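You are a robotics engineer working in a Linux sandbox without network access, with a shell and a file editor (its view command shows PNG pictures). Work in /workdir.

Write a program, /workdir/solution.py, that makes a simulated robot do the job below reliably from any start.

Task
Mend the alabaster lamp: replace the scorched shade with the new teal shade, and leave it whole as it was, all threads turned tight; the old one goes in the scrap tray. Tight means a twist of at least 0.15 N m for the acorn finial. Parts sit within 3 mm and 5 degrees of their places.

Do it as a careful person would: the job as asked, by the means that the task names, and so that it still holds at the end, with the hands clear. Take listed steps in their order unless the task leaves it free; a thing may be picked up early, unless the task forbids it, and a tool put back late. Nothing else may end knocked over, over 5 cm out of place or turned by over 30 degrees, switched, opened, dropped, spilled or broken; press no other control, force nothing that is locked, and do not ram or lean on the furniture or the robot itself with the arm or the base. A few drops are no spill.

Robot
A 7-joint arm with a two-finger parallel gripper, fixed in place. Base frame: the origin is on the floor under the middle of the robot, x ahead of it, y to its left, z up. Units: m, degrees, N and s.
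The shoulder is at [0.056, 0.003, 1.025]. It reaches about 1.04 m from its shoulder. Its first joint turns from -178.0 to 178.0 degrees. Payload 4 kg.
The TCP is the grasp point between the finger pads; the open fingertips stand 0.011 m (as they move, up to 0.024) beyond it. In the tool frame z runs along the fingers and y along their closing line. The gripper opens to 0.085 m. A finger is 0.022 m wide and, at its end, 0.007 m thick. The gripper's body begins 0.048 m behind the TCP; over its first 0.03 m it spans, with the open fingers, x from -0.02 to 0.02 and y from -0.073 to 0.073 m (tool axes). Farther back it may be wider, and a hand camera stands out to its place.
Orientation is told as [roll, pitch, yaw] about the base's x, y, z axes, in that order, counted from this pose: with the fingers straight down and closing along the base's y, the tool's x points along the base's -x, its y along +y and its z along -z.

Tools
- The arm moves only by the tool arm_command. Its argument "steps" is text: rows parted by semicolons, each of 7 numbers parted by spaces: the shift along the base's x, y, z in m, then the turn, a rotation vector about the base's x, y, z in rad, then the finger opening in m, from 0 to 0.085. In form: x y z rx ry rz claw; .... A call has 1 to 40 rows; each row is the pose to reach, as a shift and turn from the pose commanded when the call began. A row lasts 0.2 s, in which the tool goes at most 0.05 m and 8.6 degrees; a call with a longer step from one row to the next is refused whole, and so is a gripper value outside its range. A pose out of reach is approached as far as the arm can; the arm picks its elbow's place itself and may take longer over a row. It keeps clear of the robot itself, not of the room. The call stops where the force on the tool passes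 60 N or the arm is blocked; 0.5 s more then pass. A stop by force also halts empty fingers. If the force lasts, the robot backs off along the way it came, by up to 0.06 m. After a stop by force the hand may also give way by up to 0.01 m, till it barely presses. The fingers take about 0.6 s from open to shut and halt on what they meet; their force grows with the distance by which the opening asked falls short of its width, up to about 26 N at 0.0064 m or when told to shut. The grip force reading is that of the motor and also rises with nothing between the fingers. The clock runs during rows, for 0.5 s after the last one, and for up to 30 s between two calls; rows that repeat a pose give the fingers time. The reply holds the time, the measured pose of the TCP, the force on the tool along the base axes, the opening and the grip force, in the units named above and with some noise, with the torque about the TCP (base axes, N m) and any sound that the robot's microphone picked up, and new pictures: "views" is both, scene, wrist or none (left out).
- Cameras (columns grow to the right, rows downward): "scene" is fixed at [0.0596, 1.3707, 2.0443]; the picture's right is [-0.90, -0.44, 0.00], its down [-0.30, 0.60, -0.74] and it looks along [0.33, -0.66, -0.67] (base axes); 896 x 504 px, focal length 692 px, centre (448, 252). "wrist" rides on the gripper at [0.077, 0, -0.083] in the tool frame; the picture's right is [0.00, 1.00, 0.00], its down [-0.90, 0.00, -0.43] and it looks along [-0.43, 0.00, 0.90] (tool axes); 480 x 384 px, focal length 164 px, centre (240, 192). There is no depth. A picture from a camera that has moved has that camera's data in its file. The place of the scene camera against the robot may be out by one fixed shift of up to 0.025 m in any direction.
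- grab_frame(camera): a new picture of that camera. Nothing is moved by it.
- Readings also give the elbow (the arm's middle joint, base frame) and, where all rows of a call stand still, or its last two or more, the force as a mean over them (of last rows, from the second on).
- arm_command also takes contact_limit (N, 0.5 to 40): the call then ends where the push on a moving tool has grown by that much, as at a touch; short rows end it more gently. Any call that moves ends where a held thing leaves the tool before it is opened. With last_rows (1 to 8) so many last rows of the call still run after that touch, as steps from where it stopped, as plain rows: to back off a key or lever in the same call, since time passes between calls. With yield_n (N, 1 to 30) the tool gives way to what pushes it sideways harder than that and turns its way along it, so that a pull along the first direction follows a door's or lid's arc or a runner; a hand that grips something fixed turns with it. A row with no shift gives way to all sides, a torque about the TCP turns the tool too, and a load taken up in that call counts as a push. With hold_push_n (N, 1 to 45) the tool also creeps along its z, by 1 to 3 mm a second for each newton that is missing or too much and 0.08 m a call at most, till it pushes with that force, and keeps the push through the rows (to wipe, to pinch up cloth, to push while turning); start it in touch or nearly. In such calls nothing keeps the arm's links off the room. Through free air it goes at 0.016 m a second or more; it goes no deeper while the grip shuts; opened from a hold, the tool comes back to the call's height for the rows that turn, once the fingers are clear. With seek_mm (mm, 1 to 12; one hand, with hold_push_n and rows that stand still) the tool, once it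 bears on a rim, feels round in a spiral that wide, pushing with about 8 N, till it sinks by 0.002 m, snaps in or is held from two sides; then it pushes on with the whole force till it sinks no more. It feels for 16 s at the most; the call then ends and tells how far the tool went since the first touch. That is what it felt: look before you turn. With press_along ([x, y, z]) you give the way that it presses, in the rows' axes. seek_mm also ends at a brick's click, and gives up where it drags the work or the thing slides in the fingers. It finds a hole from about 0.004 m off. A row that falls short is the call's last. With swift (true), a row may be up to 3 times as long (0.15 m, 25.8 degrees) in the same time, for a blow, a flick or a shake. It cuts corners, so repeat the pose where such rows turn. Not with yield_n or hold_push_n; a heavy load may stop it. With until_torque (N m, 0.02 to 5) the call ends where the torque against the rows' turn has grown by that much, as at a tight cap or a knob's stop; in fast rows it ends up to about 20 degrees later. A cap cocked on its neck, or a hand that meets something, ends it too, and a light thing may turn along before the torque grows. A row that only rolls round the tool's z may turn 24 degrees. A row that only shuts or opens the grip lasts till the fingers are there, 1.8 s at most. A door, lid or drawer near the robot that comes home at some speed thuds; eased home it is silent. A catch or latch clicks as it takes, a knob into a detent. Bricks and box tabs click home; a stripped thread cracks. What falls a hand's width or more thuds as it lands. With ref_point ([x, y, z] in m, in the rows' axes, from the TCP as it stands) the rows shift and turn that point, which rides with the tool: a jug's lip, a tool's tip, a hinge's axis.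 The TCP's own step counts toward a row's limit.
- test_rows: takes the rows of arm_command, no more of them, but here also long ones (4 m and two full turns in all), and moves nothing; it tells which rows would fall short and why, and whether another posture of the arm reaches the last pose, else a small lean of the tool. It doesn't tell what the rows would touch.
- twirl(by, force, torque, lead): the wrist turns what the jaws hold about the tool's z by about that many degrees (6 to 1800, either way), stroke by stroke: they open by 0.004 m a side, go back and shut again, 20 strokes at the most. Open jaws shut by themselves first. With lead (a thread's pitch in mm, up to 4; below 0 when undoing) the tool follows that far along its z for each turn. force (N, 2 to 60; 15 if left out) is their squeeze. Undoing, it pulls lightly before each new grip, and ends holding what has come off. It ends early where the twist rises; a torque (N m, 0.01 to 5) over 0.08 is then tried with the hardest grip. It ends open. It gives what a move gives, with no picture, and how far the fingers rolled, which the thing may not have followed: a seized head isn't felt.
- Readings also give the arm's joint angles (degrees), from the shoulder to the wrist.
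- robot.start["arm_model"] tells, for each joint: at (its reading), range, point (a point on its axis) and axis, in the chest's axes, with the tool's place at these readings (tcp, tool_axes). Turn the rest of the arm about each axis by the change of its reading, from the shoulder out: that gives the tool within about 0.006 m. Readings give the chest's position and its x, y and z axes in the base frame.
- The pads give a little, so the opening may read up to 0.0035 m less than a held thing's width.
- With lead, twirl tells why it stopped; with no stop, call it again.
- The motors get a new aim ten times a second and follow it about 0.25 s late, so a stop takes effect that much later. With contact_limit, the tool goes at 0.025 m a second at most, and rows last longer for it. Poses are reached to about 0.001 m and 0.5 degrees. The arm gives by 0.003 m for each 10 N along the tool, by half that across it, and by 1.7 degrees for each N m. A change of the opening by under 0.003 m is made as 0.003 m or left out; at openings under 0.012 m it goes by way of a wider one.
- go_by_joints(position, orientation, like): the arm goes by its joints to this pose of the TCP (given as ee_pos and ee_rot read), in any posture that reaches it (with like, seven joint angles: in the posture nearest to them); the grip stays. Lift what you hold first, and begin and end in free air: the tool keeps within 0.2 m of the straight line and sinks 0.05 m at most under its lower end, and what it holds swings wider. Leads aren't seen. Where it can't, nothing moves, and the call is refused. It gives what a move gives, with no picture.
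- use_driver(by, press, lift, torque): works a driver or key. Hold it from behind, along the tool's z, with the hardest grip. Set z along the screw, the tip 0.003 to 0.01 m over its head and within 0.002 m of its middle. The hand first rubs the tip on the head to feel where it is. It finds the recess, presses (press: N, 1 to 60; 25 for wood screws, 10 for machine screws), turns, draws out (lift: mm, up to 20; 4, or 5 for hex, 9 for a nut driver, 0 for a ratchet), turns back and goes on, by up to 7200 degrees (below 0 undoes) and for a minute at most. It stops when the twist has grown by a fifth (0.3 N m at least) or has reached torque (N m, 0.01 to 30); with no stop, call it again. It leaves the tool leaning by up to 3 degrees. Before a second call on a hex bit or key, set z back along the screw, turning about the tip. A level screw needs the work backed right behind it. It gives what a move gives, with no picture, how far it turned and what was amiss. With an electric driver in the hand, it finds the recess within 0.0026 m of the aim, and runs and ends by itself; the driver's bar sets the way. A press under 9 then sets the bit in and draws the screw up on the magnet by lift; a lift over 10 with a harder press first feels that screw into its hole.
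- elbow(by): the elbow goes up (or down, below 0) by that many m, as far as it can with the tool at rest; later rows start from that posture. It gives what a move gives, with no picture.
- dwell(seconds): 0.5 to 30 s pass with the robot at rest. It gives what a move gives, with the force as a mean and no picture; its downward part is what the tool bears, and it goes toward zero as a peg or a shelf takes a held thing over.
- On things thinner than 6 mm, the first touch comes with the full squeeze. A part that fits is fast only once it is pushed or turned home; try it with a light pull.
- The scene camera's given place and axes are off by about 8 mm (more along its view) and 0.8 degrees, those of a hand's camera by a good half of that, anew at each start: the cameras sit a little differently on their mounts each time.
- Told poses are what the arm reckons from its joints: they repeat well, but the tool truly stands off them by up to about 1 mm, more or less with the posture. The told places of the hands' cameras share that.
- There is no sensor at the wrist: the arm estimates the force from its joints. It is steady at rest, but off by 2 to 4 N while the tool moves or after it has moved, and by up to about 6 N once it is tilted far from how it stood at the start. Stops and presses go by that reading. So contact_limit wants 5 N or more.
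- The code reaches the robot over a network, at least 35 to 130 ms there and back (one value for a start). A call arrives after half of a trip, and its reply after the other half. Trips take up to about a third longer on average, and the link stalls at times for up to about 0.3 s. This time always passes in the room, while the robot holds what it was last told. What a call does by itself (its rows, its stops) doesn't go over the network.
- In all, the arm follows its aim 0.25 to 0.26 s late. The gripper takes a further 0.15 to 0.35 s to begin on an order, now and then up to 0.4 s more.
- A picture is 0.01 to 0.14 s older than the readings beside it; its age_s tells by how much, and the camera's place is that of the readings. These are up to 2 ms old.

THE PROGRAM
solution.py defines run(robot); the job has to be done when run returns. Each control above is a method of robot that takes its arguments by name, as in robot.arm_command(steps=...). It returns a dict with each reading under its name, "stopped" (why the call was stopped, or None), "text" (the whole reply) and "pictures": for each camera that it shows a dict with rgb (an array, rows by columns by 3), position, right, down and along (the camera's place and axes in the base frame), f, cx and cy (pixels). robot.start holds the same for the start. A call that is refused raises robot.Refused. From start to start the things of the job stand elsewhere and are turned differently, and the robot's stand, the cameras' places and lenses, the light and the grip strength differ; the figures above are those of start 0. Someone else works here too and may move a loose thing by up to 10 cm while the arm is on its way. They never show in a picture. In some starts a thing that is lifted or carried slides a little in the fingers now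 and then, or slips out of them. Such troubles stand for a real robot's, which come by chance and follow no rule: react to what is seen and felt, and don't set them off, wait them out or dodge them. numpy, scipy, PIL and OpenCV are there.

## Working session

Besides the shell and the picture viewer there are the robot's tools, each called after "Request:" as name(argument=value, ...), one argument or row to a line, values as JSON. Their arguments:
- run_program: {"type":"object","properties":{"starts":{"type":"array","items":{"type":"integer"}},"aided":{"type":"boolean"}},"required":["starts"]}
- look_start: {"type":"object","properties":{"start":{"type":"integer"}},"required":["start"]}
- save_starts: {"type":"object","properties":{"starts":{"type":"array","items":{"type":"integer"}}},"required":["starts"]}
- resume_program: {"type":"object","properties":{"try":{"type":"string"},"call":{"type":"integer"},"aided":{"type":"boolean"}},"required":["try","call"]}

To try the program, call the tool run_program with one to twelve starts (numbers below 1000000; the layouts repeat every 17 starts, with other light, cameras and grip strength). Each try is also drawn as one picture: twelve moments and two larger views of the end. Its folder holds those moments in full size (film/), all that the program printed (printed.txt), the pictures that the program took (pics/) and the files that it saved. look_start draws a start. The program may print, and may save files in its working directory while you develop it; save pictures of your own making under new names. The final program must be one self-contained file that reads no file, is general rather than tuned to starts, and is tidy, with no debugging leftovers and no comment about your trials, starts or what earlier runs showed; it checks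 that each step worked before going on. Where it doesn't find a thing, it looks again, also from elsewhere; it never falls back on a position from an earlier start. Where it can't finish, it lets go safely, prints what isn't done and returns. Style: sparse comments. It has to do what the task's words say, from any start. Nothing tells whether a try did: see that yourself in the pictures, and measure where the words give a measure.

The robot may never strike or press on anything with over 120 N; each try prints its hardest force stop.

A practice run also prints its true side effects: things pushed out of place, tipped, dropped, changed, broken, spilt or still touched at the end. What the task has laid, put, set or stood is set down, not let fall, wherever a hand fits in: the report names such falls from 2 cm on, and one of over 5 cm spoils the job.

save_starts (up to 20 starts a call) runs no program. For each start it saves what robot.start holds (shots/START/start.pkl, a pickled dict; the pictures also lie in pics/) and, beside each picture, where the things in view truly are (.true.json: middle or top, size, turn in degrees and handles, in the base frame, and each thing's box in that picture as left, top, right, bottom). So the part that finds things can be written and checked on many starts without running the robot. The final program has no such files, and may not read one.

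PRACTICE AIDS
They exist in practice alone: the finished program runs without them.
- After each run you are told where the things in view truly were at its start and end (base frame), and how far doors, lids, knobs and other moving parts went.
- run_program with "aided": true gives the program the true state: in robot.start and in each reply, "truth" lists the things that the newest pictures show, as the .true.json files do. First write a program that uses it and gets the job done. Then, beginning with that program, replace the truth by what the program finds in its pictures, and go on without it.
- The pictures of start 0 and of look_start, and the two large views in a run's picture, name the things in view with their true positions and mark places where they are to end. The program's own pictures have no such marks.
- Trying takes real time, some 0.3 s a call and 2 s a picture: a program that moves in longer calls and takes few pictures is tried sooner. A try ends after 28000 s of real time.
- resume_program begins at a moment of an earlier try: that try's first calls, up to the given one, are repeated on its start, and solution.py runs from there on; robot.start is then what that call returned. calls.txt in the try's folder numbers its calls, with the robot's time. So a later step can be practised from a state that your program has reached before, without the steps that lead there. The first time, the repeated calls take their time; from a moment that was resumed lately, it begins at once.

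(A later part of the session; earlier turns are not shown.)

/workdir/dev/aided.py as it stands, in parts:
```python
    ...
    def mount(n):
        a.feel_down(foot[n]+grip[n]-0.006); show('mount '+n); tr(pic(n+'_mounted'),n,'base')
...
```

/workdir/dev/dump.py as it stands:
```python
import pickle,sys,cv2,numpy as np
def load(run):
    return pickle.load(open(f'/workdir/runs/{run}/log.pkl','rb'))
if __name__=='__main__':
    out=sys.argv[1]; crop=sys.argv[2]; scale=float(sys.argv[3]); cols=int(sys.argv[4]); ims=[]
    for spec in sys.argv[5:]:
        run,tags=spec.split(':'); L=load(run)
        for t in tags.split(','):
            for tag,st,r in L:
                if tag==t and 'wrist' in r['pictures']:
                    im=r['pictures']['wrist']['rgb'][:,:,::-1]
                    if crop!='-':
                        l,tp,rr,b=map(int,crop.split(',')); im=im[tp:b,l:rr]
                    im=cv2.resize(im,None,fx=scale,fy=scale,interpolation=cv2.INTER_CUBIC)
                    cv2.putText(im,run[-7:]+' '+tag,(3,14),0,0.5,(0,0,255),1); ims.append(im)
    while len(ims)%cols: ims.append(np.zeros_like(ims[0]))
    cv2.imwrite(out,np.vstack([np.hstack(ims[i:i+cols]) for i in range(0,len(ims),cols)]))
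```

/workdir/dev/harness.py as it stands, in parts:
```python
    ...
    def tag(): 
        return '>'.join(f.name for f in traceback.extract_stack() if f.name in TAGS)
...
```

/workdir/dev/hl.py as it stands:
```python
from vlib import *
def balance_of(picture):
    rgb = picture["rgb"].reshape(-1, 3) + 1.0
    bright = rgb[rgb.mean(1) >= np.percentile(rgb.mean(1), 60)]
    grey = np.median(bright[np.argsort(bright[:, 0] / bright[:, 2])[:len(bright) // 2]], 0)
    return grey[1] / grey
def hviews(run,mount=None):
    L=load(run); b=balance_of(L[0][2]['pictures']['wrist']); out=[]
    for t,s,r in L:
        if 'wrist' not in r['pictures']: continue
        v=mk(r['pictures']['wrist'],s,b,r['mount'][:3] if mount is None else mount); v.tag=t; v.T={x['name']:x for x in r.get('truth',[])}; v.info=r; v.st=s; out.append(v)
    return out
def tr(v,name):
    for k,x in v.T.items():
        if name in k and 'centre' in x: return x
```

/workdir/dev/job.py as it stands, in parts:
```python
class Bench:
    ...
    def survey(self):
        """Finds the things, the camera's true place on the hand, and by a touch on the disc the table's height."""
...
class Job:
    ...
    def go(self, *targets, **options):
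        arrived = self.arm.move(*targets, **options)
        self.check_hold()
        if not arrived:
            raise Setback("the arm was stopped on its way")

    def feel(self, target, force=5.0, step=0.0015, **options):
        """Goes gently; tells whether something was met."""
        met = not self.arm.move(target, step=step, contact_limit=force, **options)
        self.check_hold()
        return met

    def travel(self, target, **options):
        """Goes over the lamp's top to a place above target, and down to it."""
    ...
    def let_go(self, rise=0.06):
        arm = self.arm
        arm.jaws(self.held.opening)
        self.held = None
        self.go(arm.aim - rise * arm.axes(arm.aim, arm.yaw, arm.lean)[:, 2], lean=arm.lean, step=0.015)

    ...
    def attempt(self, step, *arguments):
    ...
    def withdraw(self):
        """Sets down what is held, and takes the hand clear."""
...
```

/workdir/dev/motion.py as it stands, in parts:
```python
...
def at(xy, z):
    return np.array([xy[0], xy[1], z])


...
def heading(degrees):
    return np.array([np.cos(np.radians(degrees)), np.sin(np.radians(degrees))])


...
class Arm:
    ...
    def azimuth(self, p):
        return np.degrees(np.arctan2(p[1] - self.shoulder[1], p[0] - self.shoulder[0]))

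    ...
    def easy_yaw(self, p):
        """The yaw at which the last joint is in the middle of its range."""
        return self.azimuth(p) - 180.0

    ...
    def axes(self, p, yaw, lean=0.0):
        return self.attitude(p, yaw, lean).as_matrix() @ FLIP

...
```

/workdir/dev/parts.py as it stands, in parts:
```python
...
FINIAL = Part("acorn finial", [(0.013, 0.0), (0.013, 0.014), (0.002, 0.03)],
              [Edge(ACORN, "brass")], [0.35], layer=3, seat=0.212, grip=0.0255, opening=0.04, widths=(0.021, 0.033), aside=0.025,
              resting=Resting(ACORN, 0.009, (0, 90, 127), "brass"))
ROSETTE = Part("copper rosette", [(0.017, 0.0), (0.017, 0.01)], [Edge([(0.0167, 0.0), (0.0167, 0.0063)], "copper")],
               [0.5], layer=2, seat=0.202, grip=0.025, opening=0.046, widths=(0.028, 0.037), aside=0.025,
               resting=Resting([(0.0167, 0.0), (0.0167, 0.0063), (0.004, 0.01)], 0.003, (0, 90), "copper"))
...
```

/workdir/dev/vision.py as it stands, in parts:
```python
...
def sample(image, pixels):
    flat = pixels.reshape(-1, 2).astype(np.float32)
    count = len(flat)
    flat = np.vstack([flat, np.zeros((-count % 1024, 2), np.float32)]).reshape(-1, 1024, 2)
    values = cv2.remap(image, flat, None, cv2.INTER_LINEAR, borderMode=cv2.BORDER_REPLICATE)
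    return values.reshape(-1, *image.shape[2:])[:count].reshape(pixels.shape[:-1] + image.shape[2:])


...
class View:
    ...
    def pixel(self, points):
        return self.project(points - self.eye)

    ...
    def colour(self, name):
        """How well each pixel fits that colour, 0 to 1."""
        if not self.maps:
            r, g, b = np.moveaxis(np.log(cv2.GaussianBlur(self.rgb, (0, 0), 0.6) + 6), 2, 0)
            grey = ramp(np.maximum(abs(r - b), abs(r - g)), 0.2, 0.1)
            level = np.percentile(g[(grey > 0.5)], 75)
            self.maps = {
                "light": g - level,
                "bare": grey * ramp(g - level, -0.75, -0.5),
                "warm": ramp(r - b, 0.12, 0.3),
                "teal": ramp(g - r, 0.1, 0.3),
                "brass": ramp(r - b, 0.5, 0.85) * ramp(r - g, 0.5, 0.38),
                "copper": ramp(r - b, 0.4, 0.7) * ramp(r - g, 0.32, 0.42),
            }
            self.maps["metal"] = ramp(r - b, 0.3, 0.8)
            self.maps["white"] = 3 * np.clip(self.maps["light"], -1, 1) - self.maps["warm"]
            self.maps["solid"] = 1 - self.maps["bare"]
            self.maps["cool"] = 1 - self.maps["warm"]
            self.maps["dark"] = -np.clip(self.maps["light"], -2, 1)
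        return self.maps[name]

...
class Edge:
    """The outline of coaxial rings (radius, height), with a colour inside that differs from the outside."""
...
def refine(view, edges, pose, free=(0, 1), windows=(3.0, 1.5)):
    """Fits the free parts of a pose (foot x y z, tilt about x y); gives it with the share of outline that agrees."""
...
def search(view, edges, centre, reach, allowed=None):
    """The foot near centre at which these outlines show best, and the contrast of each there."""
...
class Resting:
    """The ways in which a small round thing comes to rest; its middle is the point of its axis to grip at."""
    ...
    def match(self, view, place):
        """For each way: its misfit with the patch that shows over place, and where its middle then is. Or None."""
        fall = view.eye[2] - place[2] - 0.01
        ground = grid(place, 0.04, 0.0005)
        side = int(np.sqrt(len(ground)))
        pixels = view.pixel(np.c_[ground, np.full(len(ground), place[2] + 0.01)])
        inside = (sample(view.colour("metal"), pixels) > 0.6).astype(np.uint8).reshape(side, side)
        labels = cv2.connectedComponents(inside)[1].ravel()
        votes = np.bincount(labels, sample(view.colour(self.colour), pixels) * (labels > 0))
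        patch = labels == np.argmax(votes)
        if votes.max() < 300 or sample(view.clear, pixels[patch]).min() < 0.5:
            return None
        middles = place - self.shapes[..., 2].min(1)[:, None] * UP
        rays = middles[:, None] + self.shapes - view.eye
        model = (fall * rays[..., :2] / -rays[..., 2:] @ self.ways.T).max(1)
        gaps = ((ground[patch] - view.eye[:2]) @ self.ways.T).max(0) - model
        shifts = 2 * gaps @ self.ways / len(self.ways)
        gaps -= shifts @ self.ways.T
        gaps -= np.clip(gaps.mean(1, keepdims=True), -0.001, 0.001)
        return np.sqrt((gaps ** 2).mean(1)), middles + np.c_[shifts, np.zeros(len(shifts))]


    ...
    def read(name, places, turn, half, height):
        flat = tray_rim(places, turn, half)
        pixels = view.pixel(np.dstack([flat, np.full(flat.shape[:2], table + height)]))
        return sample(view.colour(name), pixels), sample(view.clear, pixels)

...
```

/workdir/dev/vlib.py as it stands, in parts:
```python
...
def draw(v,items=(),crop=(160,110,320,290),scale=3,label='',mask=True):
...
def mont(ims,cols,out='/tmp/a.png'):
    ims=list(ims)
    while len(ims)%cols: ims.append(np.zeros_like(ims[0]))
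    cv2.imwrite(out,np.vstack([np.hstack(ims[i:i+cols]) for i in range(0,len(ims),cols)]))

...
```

Request:
run_program(
  starts=[5,7,8,9,10,15],
  aided=true,
)

```text
start 5: the program ran to its end; ended at 746 s after 176 calls; force stops 0; side effects: none; picture: runs/026_start5/film.png
truly, at the start (base frame, m): new teal shade middle [0.627, 0.257, 0.792], turned -14.0 degrees; diffuser disc middle [0.57, 0.05, 0.936], turned -90.0 degrees; copper rosette middle [0.57, 0.05, 0.947], turned -90.0 degrees; acorn finial middle [0.57, 0.05, 0.967], turned -90.0 degrees; scorched shade middle [0.57, 0.051, 0.878], turned -90.0 degrees; scrap tray top [0.55, -0.27, 0.743], turned -90.0 degrees; scrap tray middle [0.55, -0.27, 0.755], turned -90.0 degrees
truly, at the end (base frame, m): new teal shade middle [0.57, 0.051, 0.878], turned -93.0 degrees; diffuser disc middle [0.57, 0.051, 0.936], turned -95.0 degrees; copper rosette middle [0.57, 0.05, 0.947], turned -87.0 degrees; acorn finial middle [0.57, 0.051, 0.967], turned -54.0 degrees; scorched shade middle [0.551, -0.259, 0.796], turned -125.0 degrees; scrap tray top [0.55, -0.27, 0.743], turned -90.0 degrees; pygmy bulb middle [0.57, 0.051, 0.859], turned -92.0 degrees; alabaster lamp base middle [0.57, 0.051, 0.85], turned -92.0 degrees
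Trying again: the diffuser disc isn't where it was.
Trying again: the diffuser disc has been moved.
The lamp is mended.

start 7: the program ran to its end; ended at 786 s after 180 calls; force stops 0; side effects: none; picture: runs/026_start7/film.png
truly, at the start (base frame, m): new teal shade middle [0.629, 0.245, 0.792], turned 80.0 degrees; diffuser disc middle [0.67, 0.0, 0.936], turned -90.0 degrees; copper rosette middle [0.67, 0.0, 0.947], turned -90.0 degrees; acorn finial middle [0.67, 0.0, 0.967], turned -90.0 degrees; scorched shade middle [0.67, 0.001, 0.878], turned -90.0 degrees; scrap tray top [0.65, -0.32, 0.743], turned -90.0 degrees
truly, at the end (base frame, m): new teal shade middle [0.669, -0.003, 0.878], turned 30.0 degrees; diffuser disc middle [0.67, -0.002, 0.936], turned -85.0 degrees; copper rosette middle [0.67, -0.002, 0.947], turned -71.0 degrees; acorn finial middle [0.67, -0.001, 0.967], turned -62.0 degrees; scorched shade middle [0.65, -0.304, 0.796], turned -118.0 degrees; scrap tray top [0.65, -0.32, 0.743], turned -90.0 degrees; pygmy bulb middle [0.67, -0.001, 0.859], turned -90.0 degrees; alabaster lamp base middle [0.67, -0.001, 0.85], turned -90.0 degrees
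Trying again: the diffuser disc isn't where it was.
Trying again: the diffuser disc has been moved.
The lamp is mended.

start 8: the program ran to its end; ended at 850 s after 207 calls; force stops 0; side effects: none; picture: runs/026_start8/film.png
truly, at the start (base frame, m): new teal shade middle [0.559, 0.483, 0.792], turned 37.0 degrees; diffuser disc middle [0.62, 0.15, 0.936], turned -90.0 degrees; copper rosette middle [0.62, 0.15, 0.947], turned -90.0 degrees; acorn finial middle [0.62, 0.15, 0.967], turned -90.0 degrees; scorched shade middle [0.62, 0.151, 0.878], turned -90.0 degrees; scrap tray top [0.6, -0.17, 0.743], turned -90.0 degrees; pygmy bulb middle [0.62, 0.15, 0.859], turned -90.0 degrees
truly, at the end (base frame, m): new teal shade middle [0.621, 0.152, 0.878], turned -88.0 degrees; diffuser disc middle [0.621, 0.151, 0.936], turned -89.0 degrees; copper rosette middle [0.621, 0.15, 0.947], turned -90.0 degrees; acorn finial middle [0.621, 0.15, 0.967], turned -56.0 degrees; scorched shade middle [0.606, -0.161, 0.796], turned -122.0 degrees; scrap tray top [0.6, -0.17, 0.743], turned -90.0 degrees; pygmy bulb middle [0.621, 0.15, 0.859], turned -89.0 degrees; alabaster lamp base middle [0.621, 0.15, 0.85], turned -89.0 degrees
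The lamp is mended.

start 9: the program ran to its end; ended at 729 s after 161 calls; force stops 0; side effects: none; picture: runs/026_start9/film.png
truly, at the start (base frame, m): new teal shade middle [0.531, 0.414, 0.792], turned -149.0 degrees; diffuser disc middle [0.52, 0.15, 0.936], turned -90.0 degrees; copper rosette middle [0.52, 0.15, 0.947], turned -90.0 degrees; acorn finial middle [0.52, 0.15, 0.967], turned -90.0 degrees; scorched shade middle [0.52, 0.151, 0.878], turned -90.0 degrees; scrap tray top [0.5, -0.17, 0.743], turned -90.0 degrees; pygmy bulb middle [0.52, 0.15, 0.859], turned -90.0 degrees; alabaster lamp base middle [0.52, 0.15, 0.85], turned -90.0 degrees
truly, at the end (base frame, m): new teal shade middle [0.521, 0.149, 0.878], turned 151.0 degrees; diffuser disc middle [0.519, 0.15, 0.936], turned -86.0 degrees; copper rosette middle [0.519, 0.15, 0.947], turned -37.0 degrees; acorn finial middle [0.52, 0.15, 0.967], turned -51.0 degrees; scorched shade middle [0.502, -0.165, 0.796], turned -130.0 degrees; pygmy bulb middle [0.52, 0.15, 0.859], turned -89.0 degrees; alabaster lamp base middle [0.52, 0.15, 0.85], turned -89.0 degrees
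The lamp is mended.

start 10: the program ran to its end; ended at 750 s after 168 calls; force stops 0; side effects: none; picture: runs/026_start10/film.png
truly, at the start (base frame, m): new teal shade middle [0.503, 0.443, 0.792], turned 155.0 degrees; diffuser disc middle [0.57, 0.15, 0.936], turned -90.0 degrees; copper rosette middle [0.57, 0.15, 0.947], turned -90.0 degrees; acorn finial middle [0.57, 0.15, 0.967], turned -90.0 degrees; scorched shade middle [0.57, 0.151, 0.878], turned -90.0 degrees; scrap tray top [0.55, -0.17, 0.743], turned -90.0 degrees; pygmy bulb middle [0.57, 0.15, 0.859], turned -90.0 degrees; alabaster lamp base middle [0.57, 0.15, 0.85], turned -90.0 degrees
truly, at the end (base frame, m): new teal shade middle [0.567, 0.148, 0.878], turned 30.0 degrees; diffuser disc middle [0.569, 0.149, 0.936], turned -90.0 degrees; copper rosette middle [0.568, 0.148, 0.947], turned -91.0 degrees; acorn finial middle [0.569, 0.149, 0.967], turned -39.0 degrees; scorched shade middle [0.547, -0.165, 0.796], turned -128.0 degrees; alabaster lamp base middle [0.569, 0.149, 0.85], turned -90.0 degrees
The lamp is mended.

start 15: the program ran to its end; ended at 795 s after 182 calls; force stops 0; side effects: none; picture: runs/026_start15/film.png
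truly, at the start (base frame, m): new teal shade middle [0.634, 0.387, 0.792], turned -87.0 degrees; diffuser disc middle [0.72, 0.05, 0.936], turned -90.0 degrees; copper rosette middle [0.72, 0.05, 0.947], turned -90.0 degrees; acorn finial middle [0.72, 0.05, 0.967], turned -90.0 degrees; scorched shade middle [0.72, 0.051, 0.878], turned -90.0 degrees; scrap tray top [0.7, -0.27, 0.743], turned -90.0 degrees; pygmy bulb middle [0.72, 0.05, 0.859], turned -90.0 degrees
truly, at the end (base frame, m): new teal shade middle [0.721, 0.05, 0.878], turned 150.0 degrees; diffuser disc middle [0.721, 0.05, 0.936], turned -88.0 degrees; copper rosette middle [0.721, 0.05, 0.947], turned -86.0 degrees; acorn finial middle [0.72, 0.05, 0.967], turned -54.0 degrees; scorched shade middle [0.705, -0.261, 0.796], turned -118.0 degrees; pygmy bulb middle [0.72, 0.05, 0.859], turned -90.0 degrees
Trying again: the diffuser disc left the fingers.
The lamp is mended.
```

```bash
cd /workdir/dev; cat > expG.py <<'E'


def run(robot):
    job = Job(robot); bench, arm = job.bench, job.arm
    bench.survey()
    log = open('exp.txt', 'w')
    rng = np.random.default_rng(int(abs(bench.mount[0]) * 1e7))
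    def T(part):
        t = [x for x in robot.grab_frame(camera='wrist')['truth'] + robot.grab_frame(camera='scene')['truth'] if part.name in x['name'] and 'centre' in x]
        return t and (t[0]['centre'], t[0]['tilt'])
    for part, kinds in ((FINIAL, ['open', 'near', 'tray', 'far', 'disc']), (ROSETTE, ['open', 'tray', 'disc', 'far'])):
        for kind in rng.permutation(kinds)[:3]:
            job.attempt(job.acquire, part)
            az = arm.azimuth(bench.lamp)
            lean, z, turn = (55, 0.04, rng.uniform(-25, 25)) if part is FINIAL else (85, 0.065, 0)
            if kind == 'open': xy = arm.shoulder[:2] + heading(az - 17) * 0.56
            if kind == 'near': xy = bench.lamp + 0.135 * heading(az - 110)
            if kind == 'tray': xy, z = bench.tray[0] + rng.uniform(-0.04, 0.04, 2), z + 0.02
            if kind == 'far': xy = arm.shoulder[:2] + heading(az - 12) * rng.uniform(0.76, 0.86)
            if kind == 'disc': xy, z, lean = bench.lamp + 0.036 * heading(az + rng.choice([180, 0])), 0.193 + part.grip + 0.002, 0
            job.travel(at(xy, bench.table + 0.28), yaw=arm.easy_yaw(xy) + turn, lean=lean)
            job.feel(at(xy, bench.table + z), lean=lean, step=0.005, force=8)
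            job.let_go(); job.go(at(arm.aim, bench.table + 0.29))
            bench.places[part] = xy + rng.uniform(-0.05, 0.05, 2); job.astray.add(part)
            robot.dwell(seconds=5)
            t0, before = arm.state['time'], T(part)
            try:
                job.attempt(job.regain, part); said = 'ok'
            except (Trouble, robot.Refused) as e:
                said = str(e)
            after = T(part)
            print(part.name[-7:], kind, before, 'from lamp', before and round(np.linalg.norm(before[0][:2] - bench.lamp), 3), '->', after, said, round(arm.state['time'] - t0), 's', file=log, flush=True)
            if said != 'ok': break
    job.withdraw()
E
cat motion.py vision.py parts.py job.py expG.py harness.py > ../solution.py
```

```text
(no output)
```

Request:
run_program(
  starts=[0,5,9,12],
  aided=true,
)

```text
start 0: the program crashed; ended at 876 s after 328 calls; force stops 0; side effects: none; picture: runs/027_start0/film.png
truly, at the start (base frame, m): new teal shade middle [0.655, 0.508, 0.792], turned 167.0 degrees; diffuser disc middle [0.62, 0.2, 0.936], turned -90.0 degrees; copper rosette middle [0.62, 0.2, 0.947], turned -90.0 degrees; acorn finial middle [0.62, 0.2, 0.967], turned -90.0 degrees; scorched shade middle [0.62, 0.201, 0.878], turned -90.0 degrees; scrap tray top [0.6, -0.12, 0.743], turned -90.0 degrees
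truly, at the end (base frame, m): new teal shade middle [0.655, 0.508, 0.792], turned 167.0 degrees; diffuser disc middle [0.619, 0.2, 0.936], turned -90.0 degrees; copper rosette middle [0.532, -0.038, 0.749], turned -153.0 degrees; acorn finial middle [0.443, 0.316, 0.755], turned -138.0 degrees; scorched shade middle [0.62, 0.2, 0.878], turned -90.0 degrees; scrap tray top [0.599, -0.123, 0.743], turned -90.0 degrees; scrap tray middle [0.599, -0.123, 0.755], turned -90.0 degrees; pygmy bulb middle [0.62, 0.2, 0.859], turned -90.0 degrees; alabaster lamp base middle [0.62, 0.2, 0.85], turned -90.0 degrees
Trying again: the acorn finial left the fingers.
Traceback (most recent call last):
  File "solution.py", line 1355, in run
    try: _run(R())
         ~~~~^^^^^
  File "solution.py", line 1303, in run
    job.withdraw()
    ~~~~~~~~~~~~^^
  File "solution.py", line 1251, in withdraw
    arm.move(at(arm.aim, max(arm.aim[2], arm.shoulder[2] + 0.03)))
    ~~~~~~~~^^^^^^^^^^^^^^^^^^^^^^^^^^^^^^^^^^^^^^^^^^^^^^^^^^^^^^
  File "solution.py", line 165, in move
    arrived = self.send(poses[1:], **options)
  File "solution.py", line 123, in send
    self.state = self.robot.arm_command(steps=steps, **options)
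                 ~~~~~~~~~~~~~~~~~~~~~~^^^^^^^^^^^^^^^^^^^^^^^^
  File "solution.py", line 1318, in g
    r = f(**k); j = ctx.get('job')
Refused: row 1 steps farther than a row can; nothing moved

start 5: the program crashed; ended at 701 s after 234 calls; force stops 0; side effects: none; picture: runs/027_start5/film.png
truly, at the start (base frame, m): new teal shade middle [0.627, 0.257, 0.792], turned -14.0 degrees; diffuser disc middle [0.57, 0.05, 0.936], turned -90.0 degrees; copper rosette middle [0.57, 0.05, 0.947], turned -90.0 degrees; acorn finial middle [0.57, 0.05, 0.967], turned -90.0 degrees; scorched shade middle [0.57, 0.051, 0.878], turned -90.0 degrees; scrap tray top [0.55, -0.27, 0.743], turned -90.0 degrees; scrap tray middle [0.55, -0.27, 0.755], turned -90.0 degrees
truly, at the end (base frame, m): new teal shade middle [0.627, 0.257, 0.792], turned -14.0 degrees; diffuser disc middle [0.571, 0.05, 0.936], turned -93.0 degrees; copper rosette middle [0.596, -0.112, 0.745], turned -130.0 degrees; acorn finial middle [0.452, 0.331, 0.755], turned -50.0 degrees; scorched shade middle [0.571, 0.052, 0.878], turned -91.0 degrees; scrap tray top [0.55, -0.27, 0.743], turned -90.0 degrees; pygmy bulb middle [0.571, 0.05, 0.859], turned -90.0 degrees; alabaster lamp base middle [0.571, 0.05, 0.85], turned -90.0 degrees; scrap tray middle [0.55, -0.27, 0.755], turned -90.0 degrees
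Trying again: the acorn finial left the fingers.
Traceback (most recent call last):
  File "solution.py", line 1355, in run
    try: _run(R())
         ~~~~^^^^^
  File "solution.py", line 1303, in run
    job.withdraw()
    ~~~~~~~~~~~~^^
  File "solution.py", line 1251, in withdraw
    arm.move(at(arm.aim, max(arm.aim[2], arm.shoulder[2] + 0.03)))
    ~~~~~~~~^^^^^^^^^^^^^^^^^^^^^^^^^^^^^^^^^^^^^^^^^^^^^^^^^^^^^^
  File "solution.py", line 165, in move
    arrived = self.send(poses[1:], **options)
  File "solution.py", line 123, in send
    self.state = self.robot.arm_command(steps=steps, **options)
                 ~~~~~~~~~~~~~~~~~~~~~~^^^^^^^^^^^^^^^^^^^^^^^^
  File "solution.py", line 1318, in g
    r = f(**k); j = ctx.get('job')
Refused: row 1 steps farther than a row can; nothing moved

start 9: the program crashed; ended at 274 s after 33 calls; force stops 0; side effects: mend finial is still touched; picture: runs/027_start9/film.png
truly, at the start (base frame, m): new teal shade middle [0.531, 0.414, 0.792], turned -149.0 degrees; diffuser disc middle [0.52, 0.15, 0.936], turned -90.0 degrees; copper rosette middle [0.52, 0.15, 0.947], turned -90.0 degrees; acorn finial middle [0.52, 0.15, 0.967], turned -90.0 degrees; scorched shade middle [0.52, 0.151, 0.878], turned -90.0 degrees; scrap tray top [0.5, -0.17, 0.743], turned -90.0 degrees; pygmy bulb middle [0.52, 0.15, 0.859], turned -90.0 degrees; alabaster lamp base middle [0.52, 0.15, 0.85], turned -90.0 degrees
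truly, at the end (base frame, m): new teal shade middle [0.531, 0.414, 0.792], turned -149.0 degrees; diffuser disc middle [0.52, 0.15, 0.936], turned -90.0 degrees; copper rosette middle [0.52, 0.15, 0.947], turned -90.0 degrees; acorn finial middle [0.471, -0.154, 0.996], turned -95.0 degrees; scorched shade middle [0.52, 0.151, 0.878], turned -90.0 degrees; scrap tray top [0.5, -0.17, 0.743], turned -90.0 degrees; scrap tray middle [0.5, -0.17, 0.755], turned -90.0 degrees; pygmy bulb middle [0.52, 0.15, 0.859], turned -90.0 degrees; alabaster lamp base middle [0.52, 0.15, 0.85], turned -90.0 degrees
Traceback (most recent call last):
  File "solution.py", line 1355, in run
    try: _run(R())
         ~~~~^^^^^
  File "solution.py", line 1291, in run
    job.feel(at(xy, bench.table + z), lean=lean, step=0.005, force=8)
    ~~~~~~~~^^^^^^^^^^^^^^^^^^^^^^^^^^^^^^^^^^^^^^^^^^^^^^^^^^^^^^^^^
  File "solution.py", line 757, in feel
    met = not self.arm.move(target, step=step, contact_limit=force, **options)
              ~~~~~~~~~~~~~^^^^^^^^^^^^^^^^^^^^^^^^^^^^^^^^^^^^^^^^^^^^^^^^^^^
  File "solution.py", line 165, in move
    arrived = self.send(poses[1:], **options)
  File "solution.py", line 123, in send
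    self.state = self.robot.arm_command(steps=steps, **options)
                 ~~~~~~~~~~~~~~~~~~~~~~^^^^^^^^^^^^^^^^^^^^^^^^
  File "solution.py", line 1318, in g
    r = f(**k); j = ctx.get('job')
Refused: row 1 steps farther than a row can; nothing moved

start 12: the program crashed; ended at 693 s after 245 calls; force stops 0; side effects: none; picture: runs/027_start12/film.png
truly, at the start (base frame, m): new teal shade middle [0.549, 0.412, 0.792], turned -178.0 degrees; diffuser disc middle [0.57, 0.05, 0.936], turned -90.0 degrees; copper rosette middle [0.57, 0.05, 0.947], turned -90.0 degrees; acorn finial middle [0.57, 0.05, 0.967], turned -90.0 degrees; scorched shade middle [0.57, 0.051, 0.878], turned -90.0 degrees; scrap tray top [0.55, -0.27, 0.743], turned -90.0 degrees; scrap tray middle [0.55, -0.27, 0.755], turned -90.0 degrees
truly, at the end (base frame, m): new teal shade middle [0.549, 0.412, 0.792], turned -178.0 degrees; diffuser disc middle [0.57, 0.05, 0.936], turned -89.0 degrees; copper rosette middle [0.584, -0.115, 0.745], turned -37.0 degrees; acorn finial middle [0.652, 0.262, 0.753], turned -53.0 degrees; scorched shade middle [0.571, 0.051, 0.878], turned -89.0 degrees; scrap tray top [0.55, -0.27, 0.743], turned -90.0 degrees; alabaster lamp base middle [0.57, 0.05, 0.85], turned -90.0 degrees; scrap tray middle [0.55, -0.27, 0.755], turned -90.0 degrees
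Traceback (most recent call last):
  File "solution.py", line 1355, in run
    try: _run(R())
         ~~~~^^^^^
  File "solution.py", line 1303, in run
    job.withdraw()
    ~~~~~~~~~~~~^^
  File "solution.py", line 1251, in withdraw
    arm.move(at(arm.aim, max(arm.aim[2], arm.shoulder[2] + 0.03)))
    ~~~~~~~~^^^^^^^^^^^^^^^^^^^^^^^^^^^^^^^^^^^^^^^^^^^^^^^^^^^^^^
  File "solution.py", line 165, in move
    arrived = self.send(poses[1:], **options)
  File "solution.py", line 123, in send
    self.state = self.robot.arm_command(steps=steps, **options)
                 ~~~~~~~~~~~~~~~~~~~~~~^^^^^^^^^^^^^^^^^^^^^^^^
  File "solution.py", line 1318, in g
    r = f(**k); j = ctx.get('job')
Refused: row 1 steps farther than a row can; nothing moved
```

```bash
cd /workdir/runs; for d in 027_*; do echo $d; cat $d/exp.txt | cut -c1-250; done
```

```text
027_start0
 finial tray ([0.593, -0.117, 0.757], 90) from lamp 0.317 -> ([0.447, 0.319, 0.753], 90) ok 82 s
 finial far ([0.892, 0.116, 0.751], 127) from lamp 0.283 -> ([0.892, 0.116, 0.751], 127) ok 23 s
 finial open ([0.615, 0.033, 0.753], 90) from lamp 0.166 -> ([0.443, 0.316, 0.755], 0) ok 86 s
rosette disc ([0.656, 0.212, 0.934], 10) from lamp 0.038 -> ([0.5, -0.339, 0.745], 0) ok 78 s
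rosette far [] from lamp [] -> [] ok 24 s
rosette tray ([0.532, -0.038, 0.749], 0) from lamp 0.252 -> ([0.532, -0.038, 0.749], 0) there is no room for the hand at the copper rosette 32 s
027_start12
 finial far ([0.877, -0.08, 0.755], 0) from lamp 0.334 -> ([0.877, -0.08, 0.755], 0) ok 25 s
 finial tray ([0.493, -0.319, 0.755], 127) from lamp 0.378 -> ([0.647, 0.261, 0.751], 127) ok 78 s
 finial disc ([0.428, 0.038, 0.753], 90) from lamp 0.142 -> ([0.652, 0.262, 0.753], 90) ok 76 s
rosette disc ([0.608, 0.055, 0.934], 9) from lamp 0.037 -> ([0.489, 0.239, 0.745], 0) ok 70 s
rosette open ([0.584, -0.115, 0.745], 180) from lamp 0.167 -> ([0.584, -0.115, 0.745], 180) row 1 steps farther than a row can; nothing moved 0 s
027_start5
 finial tray ([0.491, -0.267, 0.755], 127) from lamp 0.327 -> ([0.448, 0.331, 0.751], 127) ok 82 s
 finial open ([0.608, -0.105, 0.753], 86) from lamp 0.159 -> ([0.453, 0.333, 0.755], 0) ok 141 s
 finial disc ([0.534, 0.046, 0.944], 9) from lamp 0.037 -> ([0.452, 0.331, 0.755], 0) ok 69 s
rosette open ([0.596, -0.112, 0.745], 180) from lamp 0.164 -> ([0.596, -0.112, 0.745], 180) row 1 steps farther than a row can; nothing moved 0 s
027_start9
```

```bash
cd /workdir/runs; for d in 027_start0 027_start12 027_start5; do echo $d; grep -E "study:|stands:" $d/trace.txt | cut -c1-150; done; cd ../dev; cat > t21.py <<'E'
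from hl import *
import sys
ims=[]
for run in sys.argv[1:]:
  for i,v in enumerate(hviews(run)):
    t=tr(v,'finial')
    if v.tag.endswith('study') and t and t['centre'][2]<0.77 and np.linalg.norm(v.tcp[:2]-t['centre'][:2])<0.1 and len(ims)<36:
        m=FINIAL.resting.match(v,at(t['centre'],0.74))
        if m is None: continue
        k=np.argmin(m[0]); a=FINIAL.resting.axes[k]
        p=v.pixel(np.array(t['centre'])).round().astype(int); crop=(p[0]-16,p[1]-16,p[0]+16,p[1]+16)
        pts=v.pixel(m[1][k]+FINIAL.resting.shapes[k]); hull=cv2.convexHull(pts.astype(np.float32))
        ims.append(draw(v,[(hull,(255,0,0))],crop=crop,scale=5,label=f"{t['tilt']}>{np.degrees(np.arccos(a[2])):.0f} {m[0][k]*1e3:.1f} {m[0][0]*1e3:.1f}",mask=False))
mont(ims,6)
E
python3 t21.py 027_start0 027_start12
```

```text
027_start0
    study: acorn finial at [596.4, -119.2, 743.7] [596.0, -119.1, 752.7] axis [0. 0. 1.] truth [0.593, -0.117, 0.757] 90
    study: acorn finial at [450.9, 319.9, 740.2] [449.5, 319.1, 749.2] axis [0. 0. 1.] truth [0.447, 0.319, 0.753] 90
    stands: acorn finial True err[3.6, 1.2] tilt90
    study: acorn finial at [450.6, 318.5, 740.2] [449.9, 318.7, 749.2] axis [0. 0. 1.] truth [0.447, 0.318, 0.753] 90
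    stands: acorn finial True err[3.9, 1.6] tilt90
    study: acorn finial at [897.3, 113.2, 740.2] [896.1, 113.8, 749.2] axis [0. 0. 1.] truth [0.892, 0.116, 0.751] 127
    stands: acorn finial True err[4.7, -2.7] tilt127
    stands: acorn finial True err[3.0, -2.0] tilt127
    study: acorn finial at [613.2, 35.2, 740.2] [614.1, 35.5, 753.8] axis [ 0.27 -0.75 -0.6 ] truth [0.615, 0.033, 0.753] 90
    study: acorn finial at [444.3, 314.5, 740.2] [444.4, 314.5, 749.2] axis [0. 0. 1.] truth [0.443, 0.316, 0.755] 0
    study: copper rosette at [653.1, 213.6, 933.2] [657.0, 210.7, 936.2] axis [0. 0. 1.] truth [0.656, 0.212, 0.934] 10
    study: copper rosette at [500.7, -342.0, 740.2] [500.1, -340.6, 743.2] axis [0. 0. 1.] truth [0.5, -0.339, 0.745] 0
    stands: copper rosette True err[-0.4, -1.4] tilt0
    study: copper rosette at [863.4, 96.9, 740.2] [861.5, 96.4, 743.2] axis [0. 0. 1.] truth None None
    stands: copper rosette True
    stands: copper rosette True err[-0.1, -1.0] tilt180
    study: copper rosette at [534.5, -40.9, 743.7] [532.6, -38.9, 746.7] axis [0. 0. 1.] truth [0.532, -0.038, 0.749] 0
027_start12
    study: acorn finial at [878.6, -81.4, 739.6] [877.0, -79.4, 748.6] axis [0. 0. 1.] truth [0.877, -0.08, 0.755] 0
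    stands: acorn finial True err[0.1, 0.3] tilt0
    stands: acorn finial True err[-0.2, 1.7] tilt0
    study: acorn finial at [494.3, -316.5, 743.1] [495.9, -317.2, 752.1] axis [0. 0. 1.] truth [0.493, -0.319, 0.755] 127
    study: acorn finial at [649.1, 260.1, 739.6] [650.0, 261.9, 748.6] axis [0. 0. 1.] truth [0.647, 0.261, 0.751] 127
    stands: acorn finial True err[2.4, 0.7] tilt127
    study: acorn finial at [431.5, 36.2, 739.6] [430.3, 38.2, 748.6] axis [0. 0. 1.] truth [0.428, 0.038, 0.753] 90
    study: acorn finial at [647.9, 258.9, 739.6] [648.9, 261.4, 748.6] axis [0. 0. 1.] truth [0.652, 0.262, 0.753] 90
    study: copper rosette at [607.8, 55.9, 932.6] [608.2, 55.6, 935.6] axis [0. 0. 1.] truth [0.608, 0.055, 0.934] 9
    study: copper rosette at [489.7, 239.7, 739.6] [488.0, 240.4, 742.6] axis [0. 0. 1.] truth [0.489, 0.239, 0.745] 0
    stands: copper rosette True err[-1.3, 1.4] tilt0
027_start5
    study: acorn finial at [491.4, -270.4, 743.4] [492.1, -270.4, 752.4] axis [0. 0. 1.] truth [0.491, -0.267, 0.755] 127
    study: acorn finial at [450.7, 330.2, 739.9] [451.5, 330.0, 748.9] axis [0. 0. 1.] truth [0.448, 0.331, 0.751] 127
    stands: acorn finial True err[3.5, -1.6] tilt127
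    study: acorn finial at [605.3, -104.8, 739.9] [604.4, -106.6, 752.4] axis [0.94 0.34 0.  ] truth [0.608, -0.105, 0.753] 86
    study: acorn finial at [449.3, 328.8, 739.9] [452.0, 327.8, 752.4] axis [-0.94  0.34  0.  ] truth [0.447, 0.33, 0.753] 86
    study: acorn finial at [452.8, 332.9, 739.9] [453.6, 332.7, 748.9] axis [0. 0. 1.] truth [0.453, 0.333, 0.755] 0
    stands: acorn finial True err[0.1, -0.3] tilt0
    study: acorn finial at [534.4, 46.9, 932.9] [534.4, 45.2, 941.9] axis [0. 0. 1.] truth [0.534, 0.046, 0.944] 9
    study: acorn finial at [451.9, 331.6, 739.9] [452.4, 331.1, 748.9] axis [0. 0. 1.] truth [0.452, 0.331, 0.755] 0
```

View /tmp/a.png

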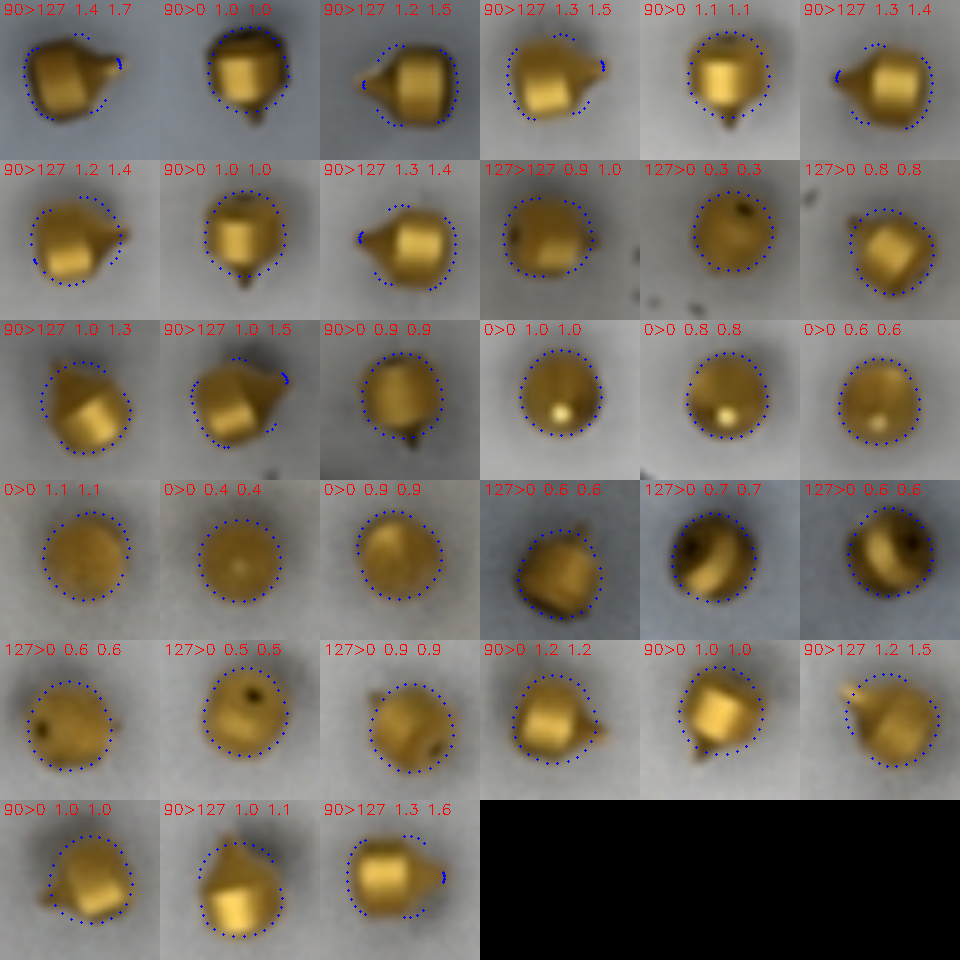

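```bash
cd /workdir/dev; python3 - <<'E'
s=open('vision.py').read()
s=s.replace('''        inside = (sample(view.colour("metal"), pixels) > 0.6).astype(np.uint8).reshape(side, side)
''','''        redness = sample(view.colour("redness"), pixels)
        inside = (redness > np.percentile(redness, 65) + THR).astype(np.uint8).reshape(side, side)
''').replace('''                "light": g - level,
''','''                "light": g - level,
                "redness": r - b,
''').replace("np.clip(gaps.mean(1, keepdims=True), -0.001, 0.001)","np.clip(gaps.mean(1, keepdims=True), -0.0005, 0.0015)")
s+='\nTHR = 0.25\n'
open('vision.py','w').write(s)
E
cat > t22.py <<'E'
from hl import *
import vlib,sys
from scipy.optimize import minimize
D=[]
for run in sys.argv[1:]:
  for i,v in enumerate(hviews(run)):
    t=tr(v,'finial')
    if v.tag.endswith('study') and t and t['centre'][2]<0.77 and np.linalg.norm(v.tcp[:2]-t['centre'][:2])<0.25 and (t['tilt']<3 or t['tilt']>80): D.append((v,t))
def ev(p,thr,verbose=False):
    vlib.THR=thr
    R=Resting([(p[0]/1e3,0),(p[1]/1e3,p[2]/1e3),(p[1]/1e3,p[3]/1e3),(0.0012,p[4]/1e3)],0.009,(0,90,127),'brass'); tl=np.degrees(np.arccos(R.axes[:,2])); out=[]
    for v,t in D:
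        m=R.match(v,at(t['centre'],0.74))
        if m is None: continue
        c=[m[0][abs(tl-k)<5].min()*1e3 for k in (0,90,127)]; out.append((int(np.argmin(abs(np.array([0,90,127])-t['tilt']))),c))
    if verbose: print(' | '.join(f"{k}:"+','.join(f'{x:.1f}' for x in c) for k,c in out))
    return np.mean([min(c[k],2) for k,c in out]), np.mean([np.argmin(c)==k for k,c in out]), len(out)
for thr in (0.12,0.18,0.25,0.35):
    r=minimize(lambda p:ev(p,thr)[0],[8,12.3,5,14,29],method='Nelder-Mead',options=dict(maxfev=70,initial_simplex=np.array([8,12.3,5,14,29])+np.vstack([np.zeros(5),np.diag([2,.6,2,2,2])])))
    print(thr,r.x.round(1),np.round(ev(r.x,thr,thr==0.18),2))
E
python3 t22.py 027_start0 027_start12 027_start5
```

```text
0.12 [ 8.6 12.5  4.3 15.6 29. ] [ 0.33  0.95 58.  ]
1:1.8,0.5,1.1 | 1:1.1,0.4,1.0 | 1:1.8,0.5,1.3 | 1:1.6,0.2,1.0 | 1:0.9,0.4,0.8 | 1:1.5,0.2,1.0 | 1:1.5,0.1,0.9 | 1:1.0,0.4,0.9 | 1:1.5,0.2,0.9 | 2:1.0,0.6,0.2 | 2:0.4,1.1,0.3 | 2:1.1,0.4,0.2 | 1:1.4,0.5,0.6 | 1:1.4,0.5,0.7 | 1:0.8,0.6,0.7 | 0:0.2,1.0,0.3 | 0:0.3,1.2,0.2 | 0:0.2,1.0,0.3 | 0:0.5,0.5,0.3 | 0:0.3,0.7,0.4 | 0:0.3,1.0,0.4 | 0:0.2,1.2,0.3 | 0:0.2,0.9,0.3 | 2:0.8,0.5,0.3 | 2:0.3,1.0,0.3 | 2:0.4,1.1,0.3 | 2:0.7,1.1,0.3 | 2:0.5,1.0,0.3 | 2:0.9,0.7,0.2 | 1:1.4,0.2,1.1 | 1:1.1,0.2,1.0 | 1:1.7,0.4,0.9 | 1:1.2,0.5,1.1 | 1:1.1,0.5,0.6 | 1:1.6,0.3,1.0 | 1:0.5,0.8,0.3 | 1:0.9,0.8,0.8 | 1:1.2,0.3,1.0 | 1:0.7,0.2,0.5 | 1:1.3,0.2,1.2 | 2:0.6,1.2,0.3 | 2:0.5,1.1,0.2 | 2:1.0,0.5,0.2 | 2:0.5,1.1,0.2 | 2:0.5,1.1,0.3 | 2:1.0,0.3,0.3 | 1:1.4,0.4,1.3 | 1:1.4,0.3,0.6 | 1:1.7,0.4,1.0 | 1:1.5,0.3,1.4 | 1:1.4,0.3,1.3 | 1:1.5,0.4,0.7 | 0:0.2,1.1,0.3 | 0:0.2,1.1,0.3 | 0:0.2,1.0,0.4 | 0:0.2,1.0,0.3 | 0:0.2,1.0,0.4 | 0:0.2,1.0,0.4
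0.18 [ 8.6 12.4  4.1 15.4 28.7] [ 0.32  0.91 58.  ]
0.25 [ 8.4 12.4  4.5 15.5 28.8] [ 0.33  0.91 58.  ]
0.35 [ 7.7 11.3  3.5 14.2 26.5] [ 0.33  0.91 58.  ]
```

```bash
cd /workdir/dev; cat > t23.py <<'E'
from hl import *
import glob
E1=Edge([(0.011, 0.0), (0.0125, 0.015), (0.002, 0.0285)],'brass'); E2=Edge([(0.0085,0),(0.0124,0.0043),(0.0124,0.0155),(0.0012,0.029)],'brass')
res={'held':[], 'pick':[], 'ros':[], 'lamp':[]}
for run in sorted(glob.glob('/workdir/runs/026_*')+glob.glob('/workdir/runs/023_*')+glob.glob('/workdir/runs/018_*')):
    seen=set()
    for v in hviews(run.split('/')[-1]):
        k={'ffini:put_on':'held','frose:put_on':'ros'}.get(v.tag)
        t=tr(v,'rosette' if k=='ros' else 'finial')
        if v.tag=='ffini:fetch>pick' and t and np.linalg.norm(v.tcp-t['centre'])<0.02: k='pick'
        if not k or not t or k in seen: continue
        seen.add(k); foot=np.array(t['centre'])-[0,0,0.005 if k=='ros' else 0.015]; row=[]
        for E in ([E1,E2] if k!='ros' else ROSETTE.edges*2):
            p,sh=refine(v,[E],search(v,[E],foot,0.004)[0]); row+=[*((p[:3]-foot)@v.tool)[:2]*1e3,sh]
        res[k].append(row)
for k,r in res.items():
    if r: r=np.array(r); print(k,len(r),'mean',r.mean(0).round(2),'sd',r.std(0).round(2))
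E
python3 t23.py; grep -c "is_on: False" ../runs/026_*/trace.txt
```

```text
held 21 mean [0.08 0.17 0.43 0.82 0.2  0.49] sd [1.1  1.03 0.09 1.01 1.14 0.1 ]
pick 21 mean [-0.1   0.53  0.9  -0.15  0.52  0.75] sd [1.01 1.1  0.07 1.01 1.1  0.07]
ros 21 mean [0.21 0.2  0.52 0.21 0.2  0.52] sd [0.99 1.01 0.06 0.99 1.01 0.06]
../runs/026_start10/trace.txt:3
../runs/026_start15/trace.txt:4
../runs/026_start5/trace.txt:1
../runs/026_start7/trace.txt:2
../runs/026_start8/trace.txt:14
../runs/026_start9/trace.txt:0
```

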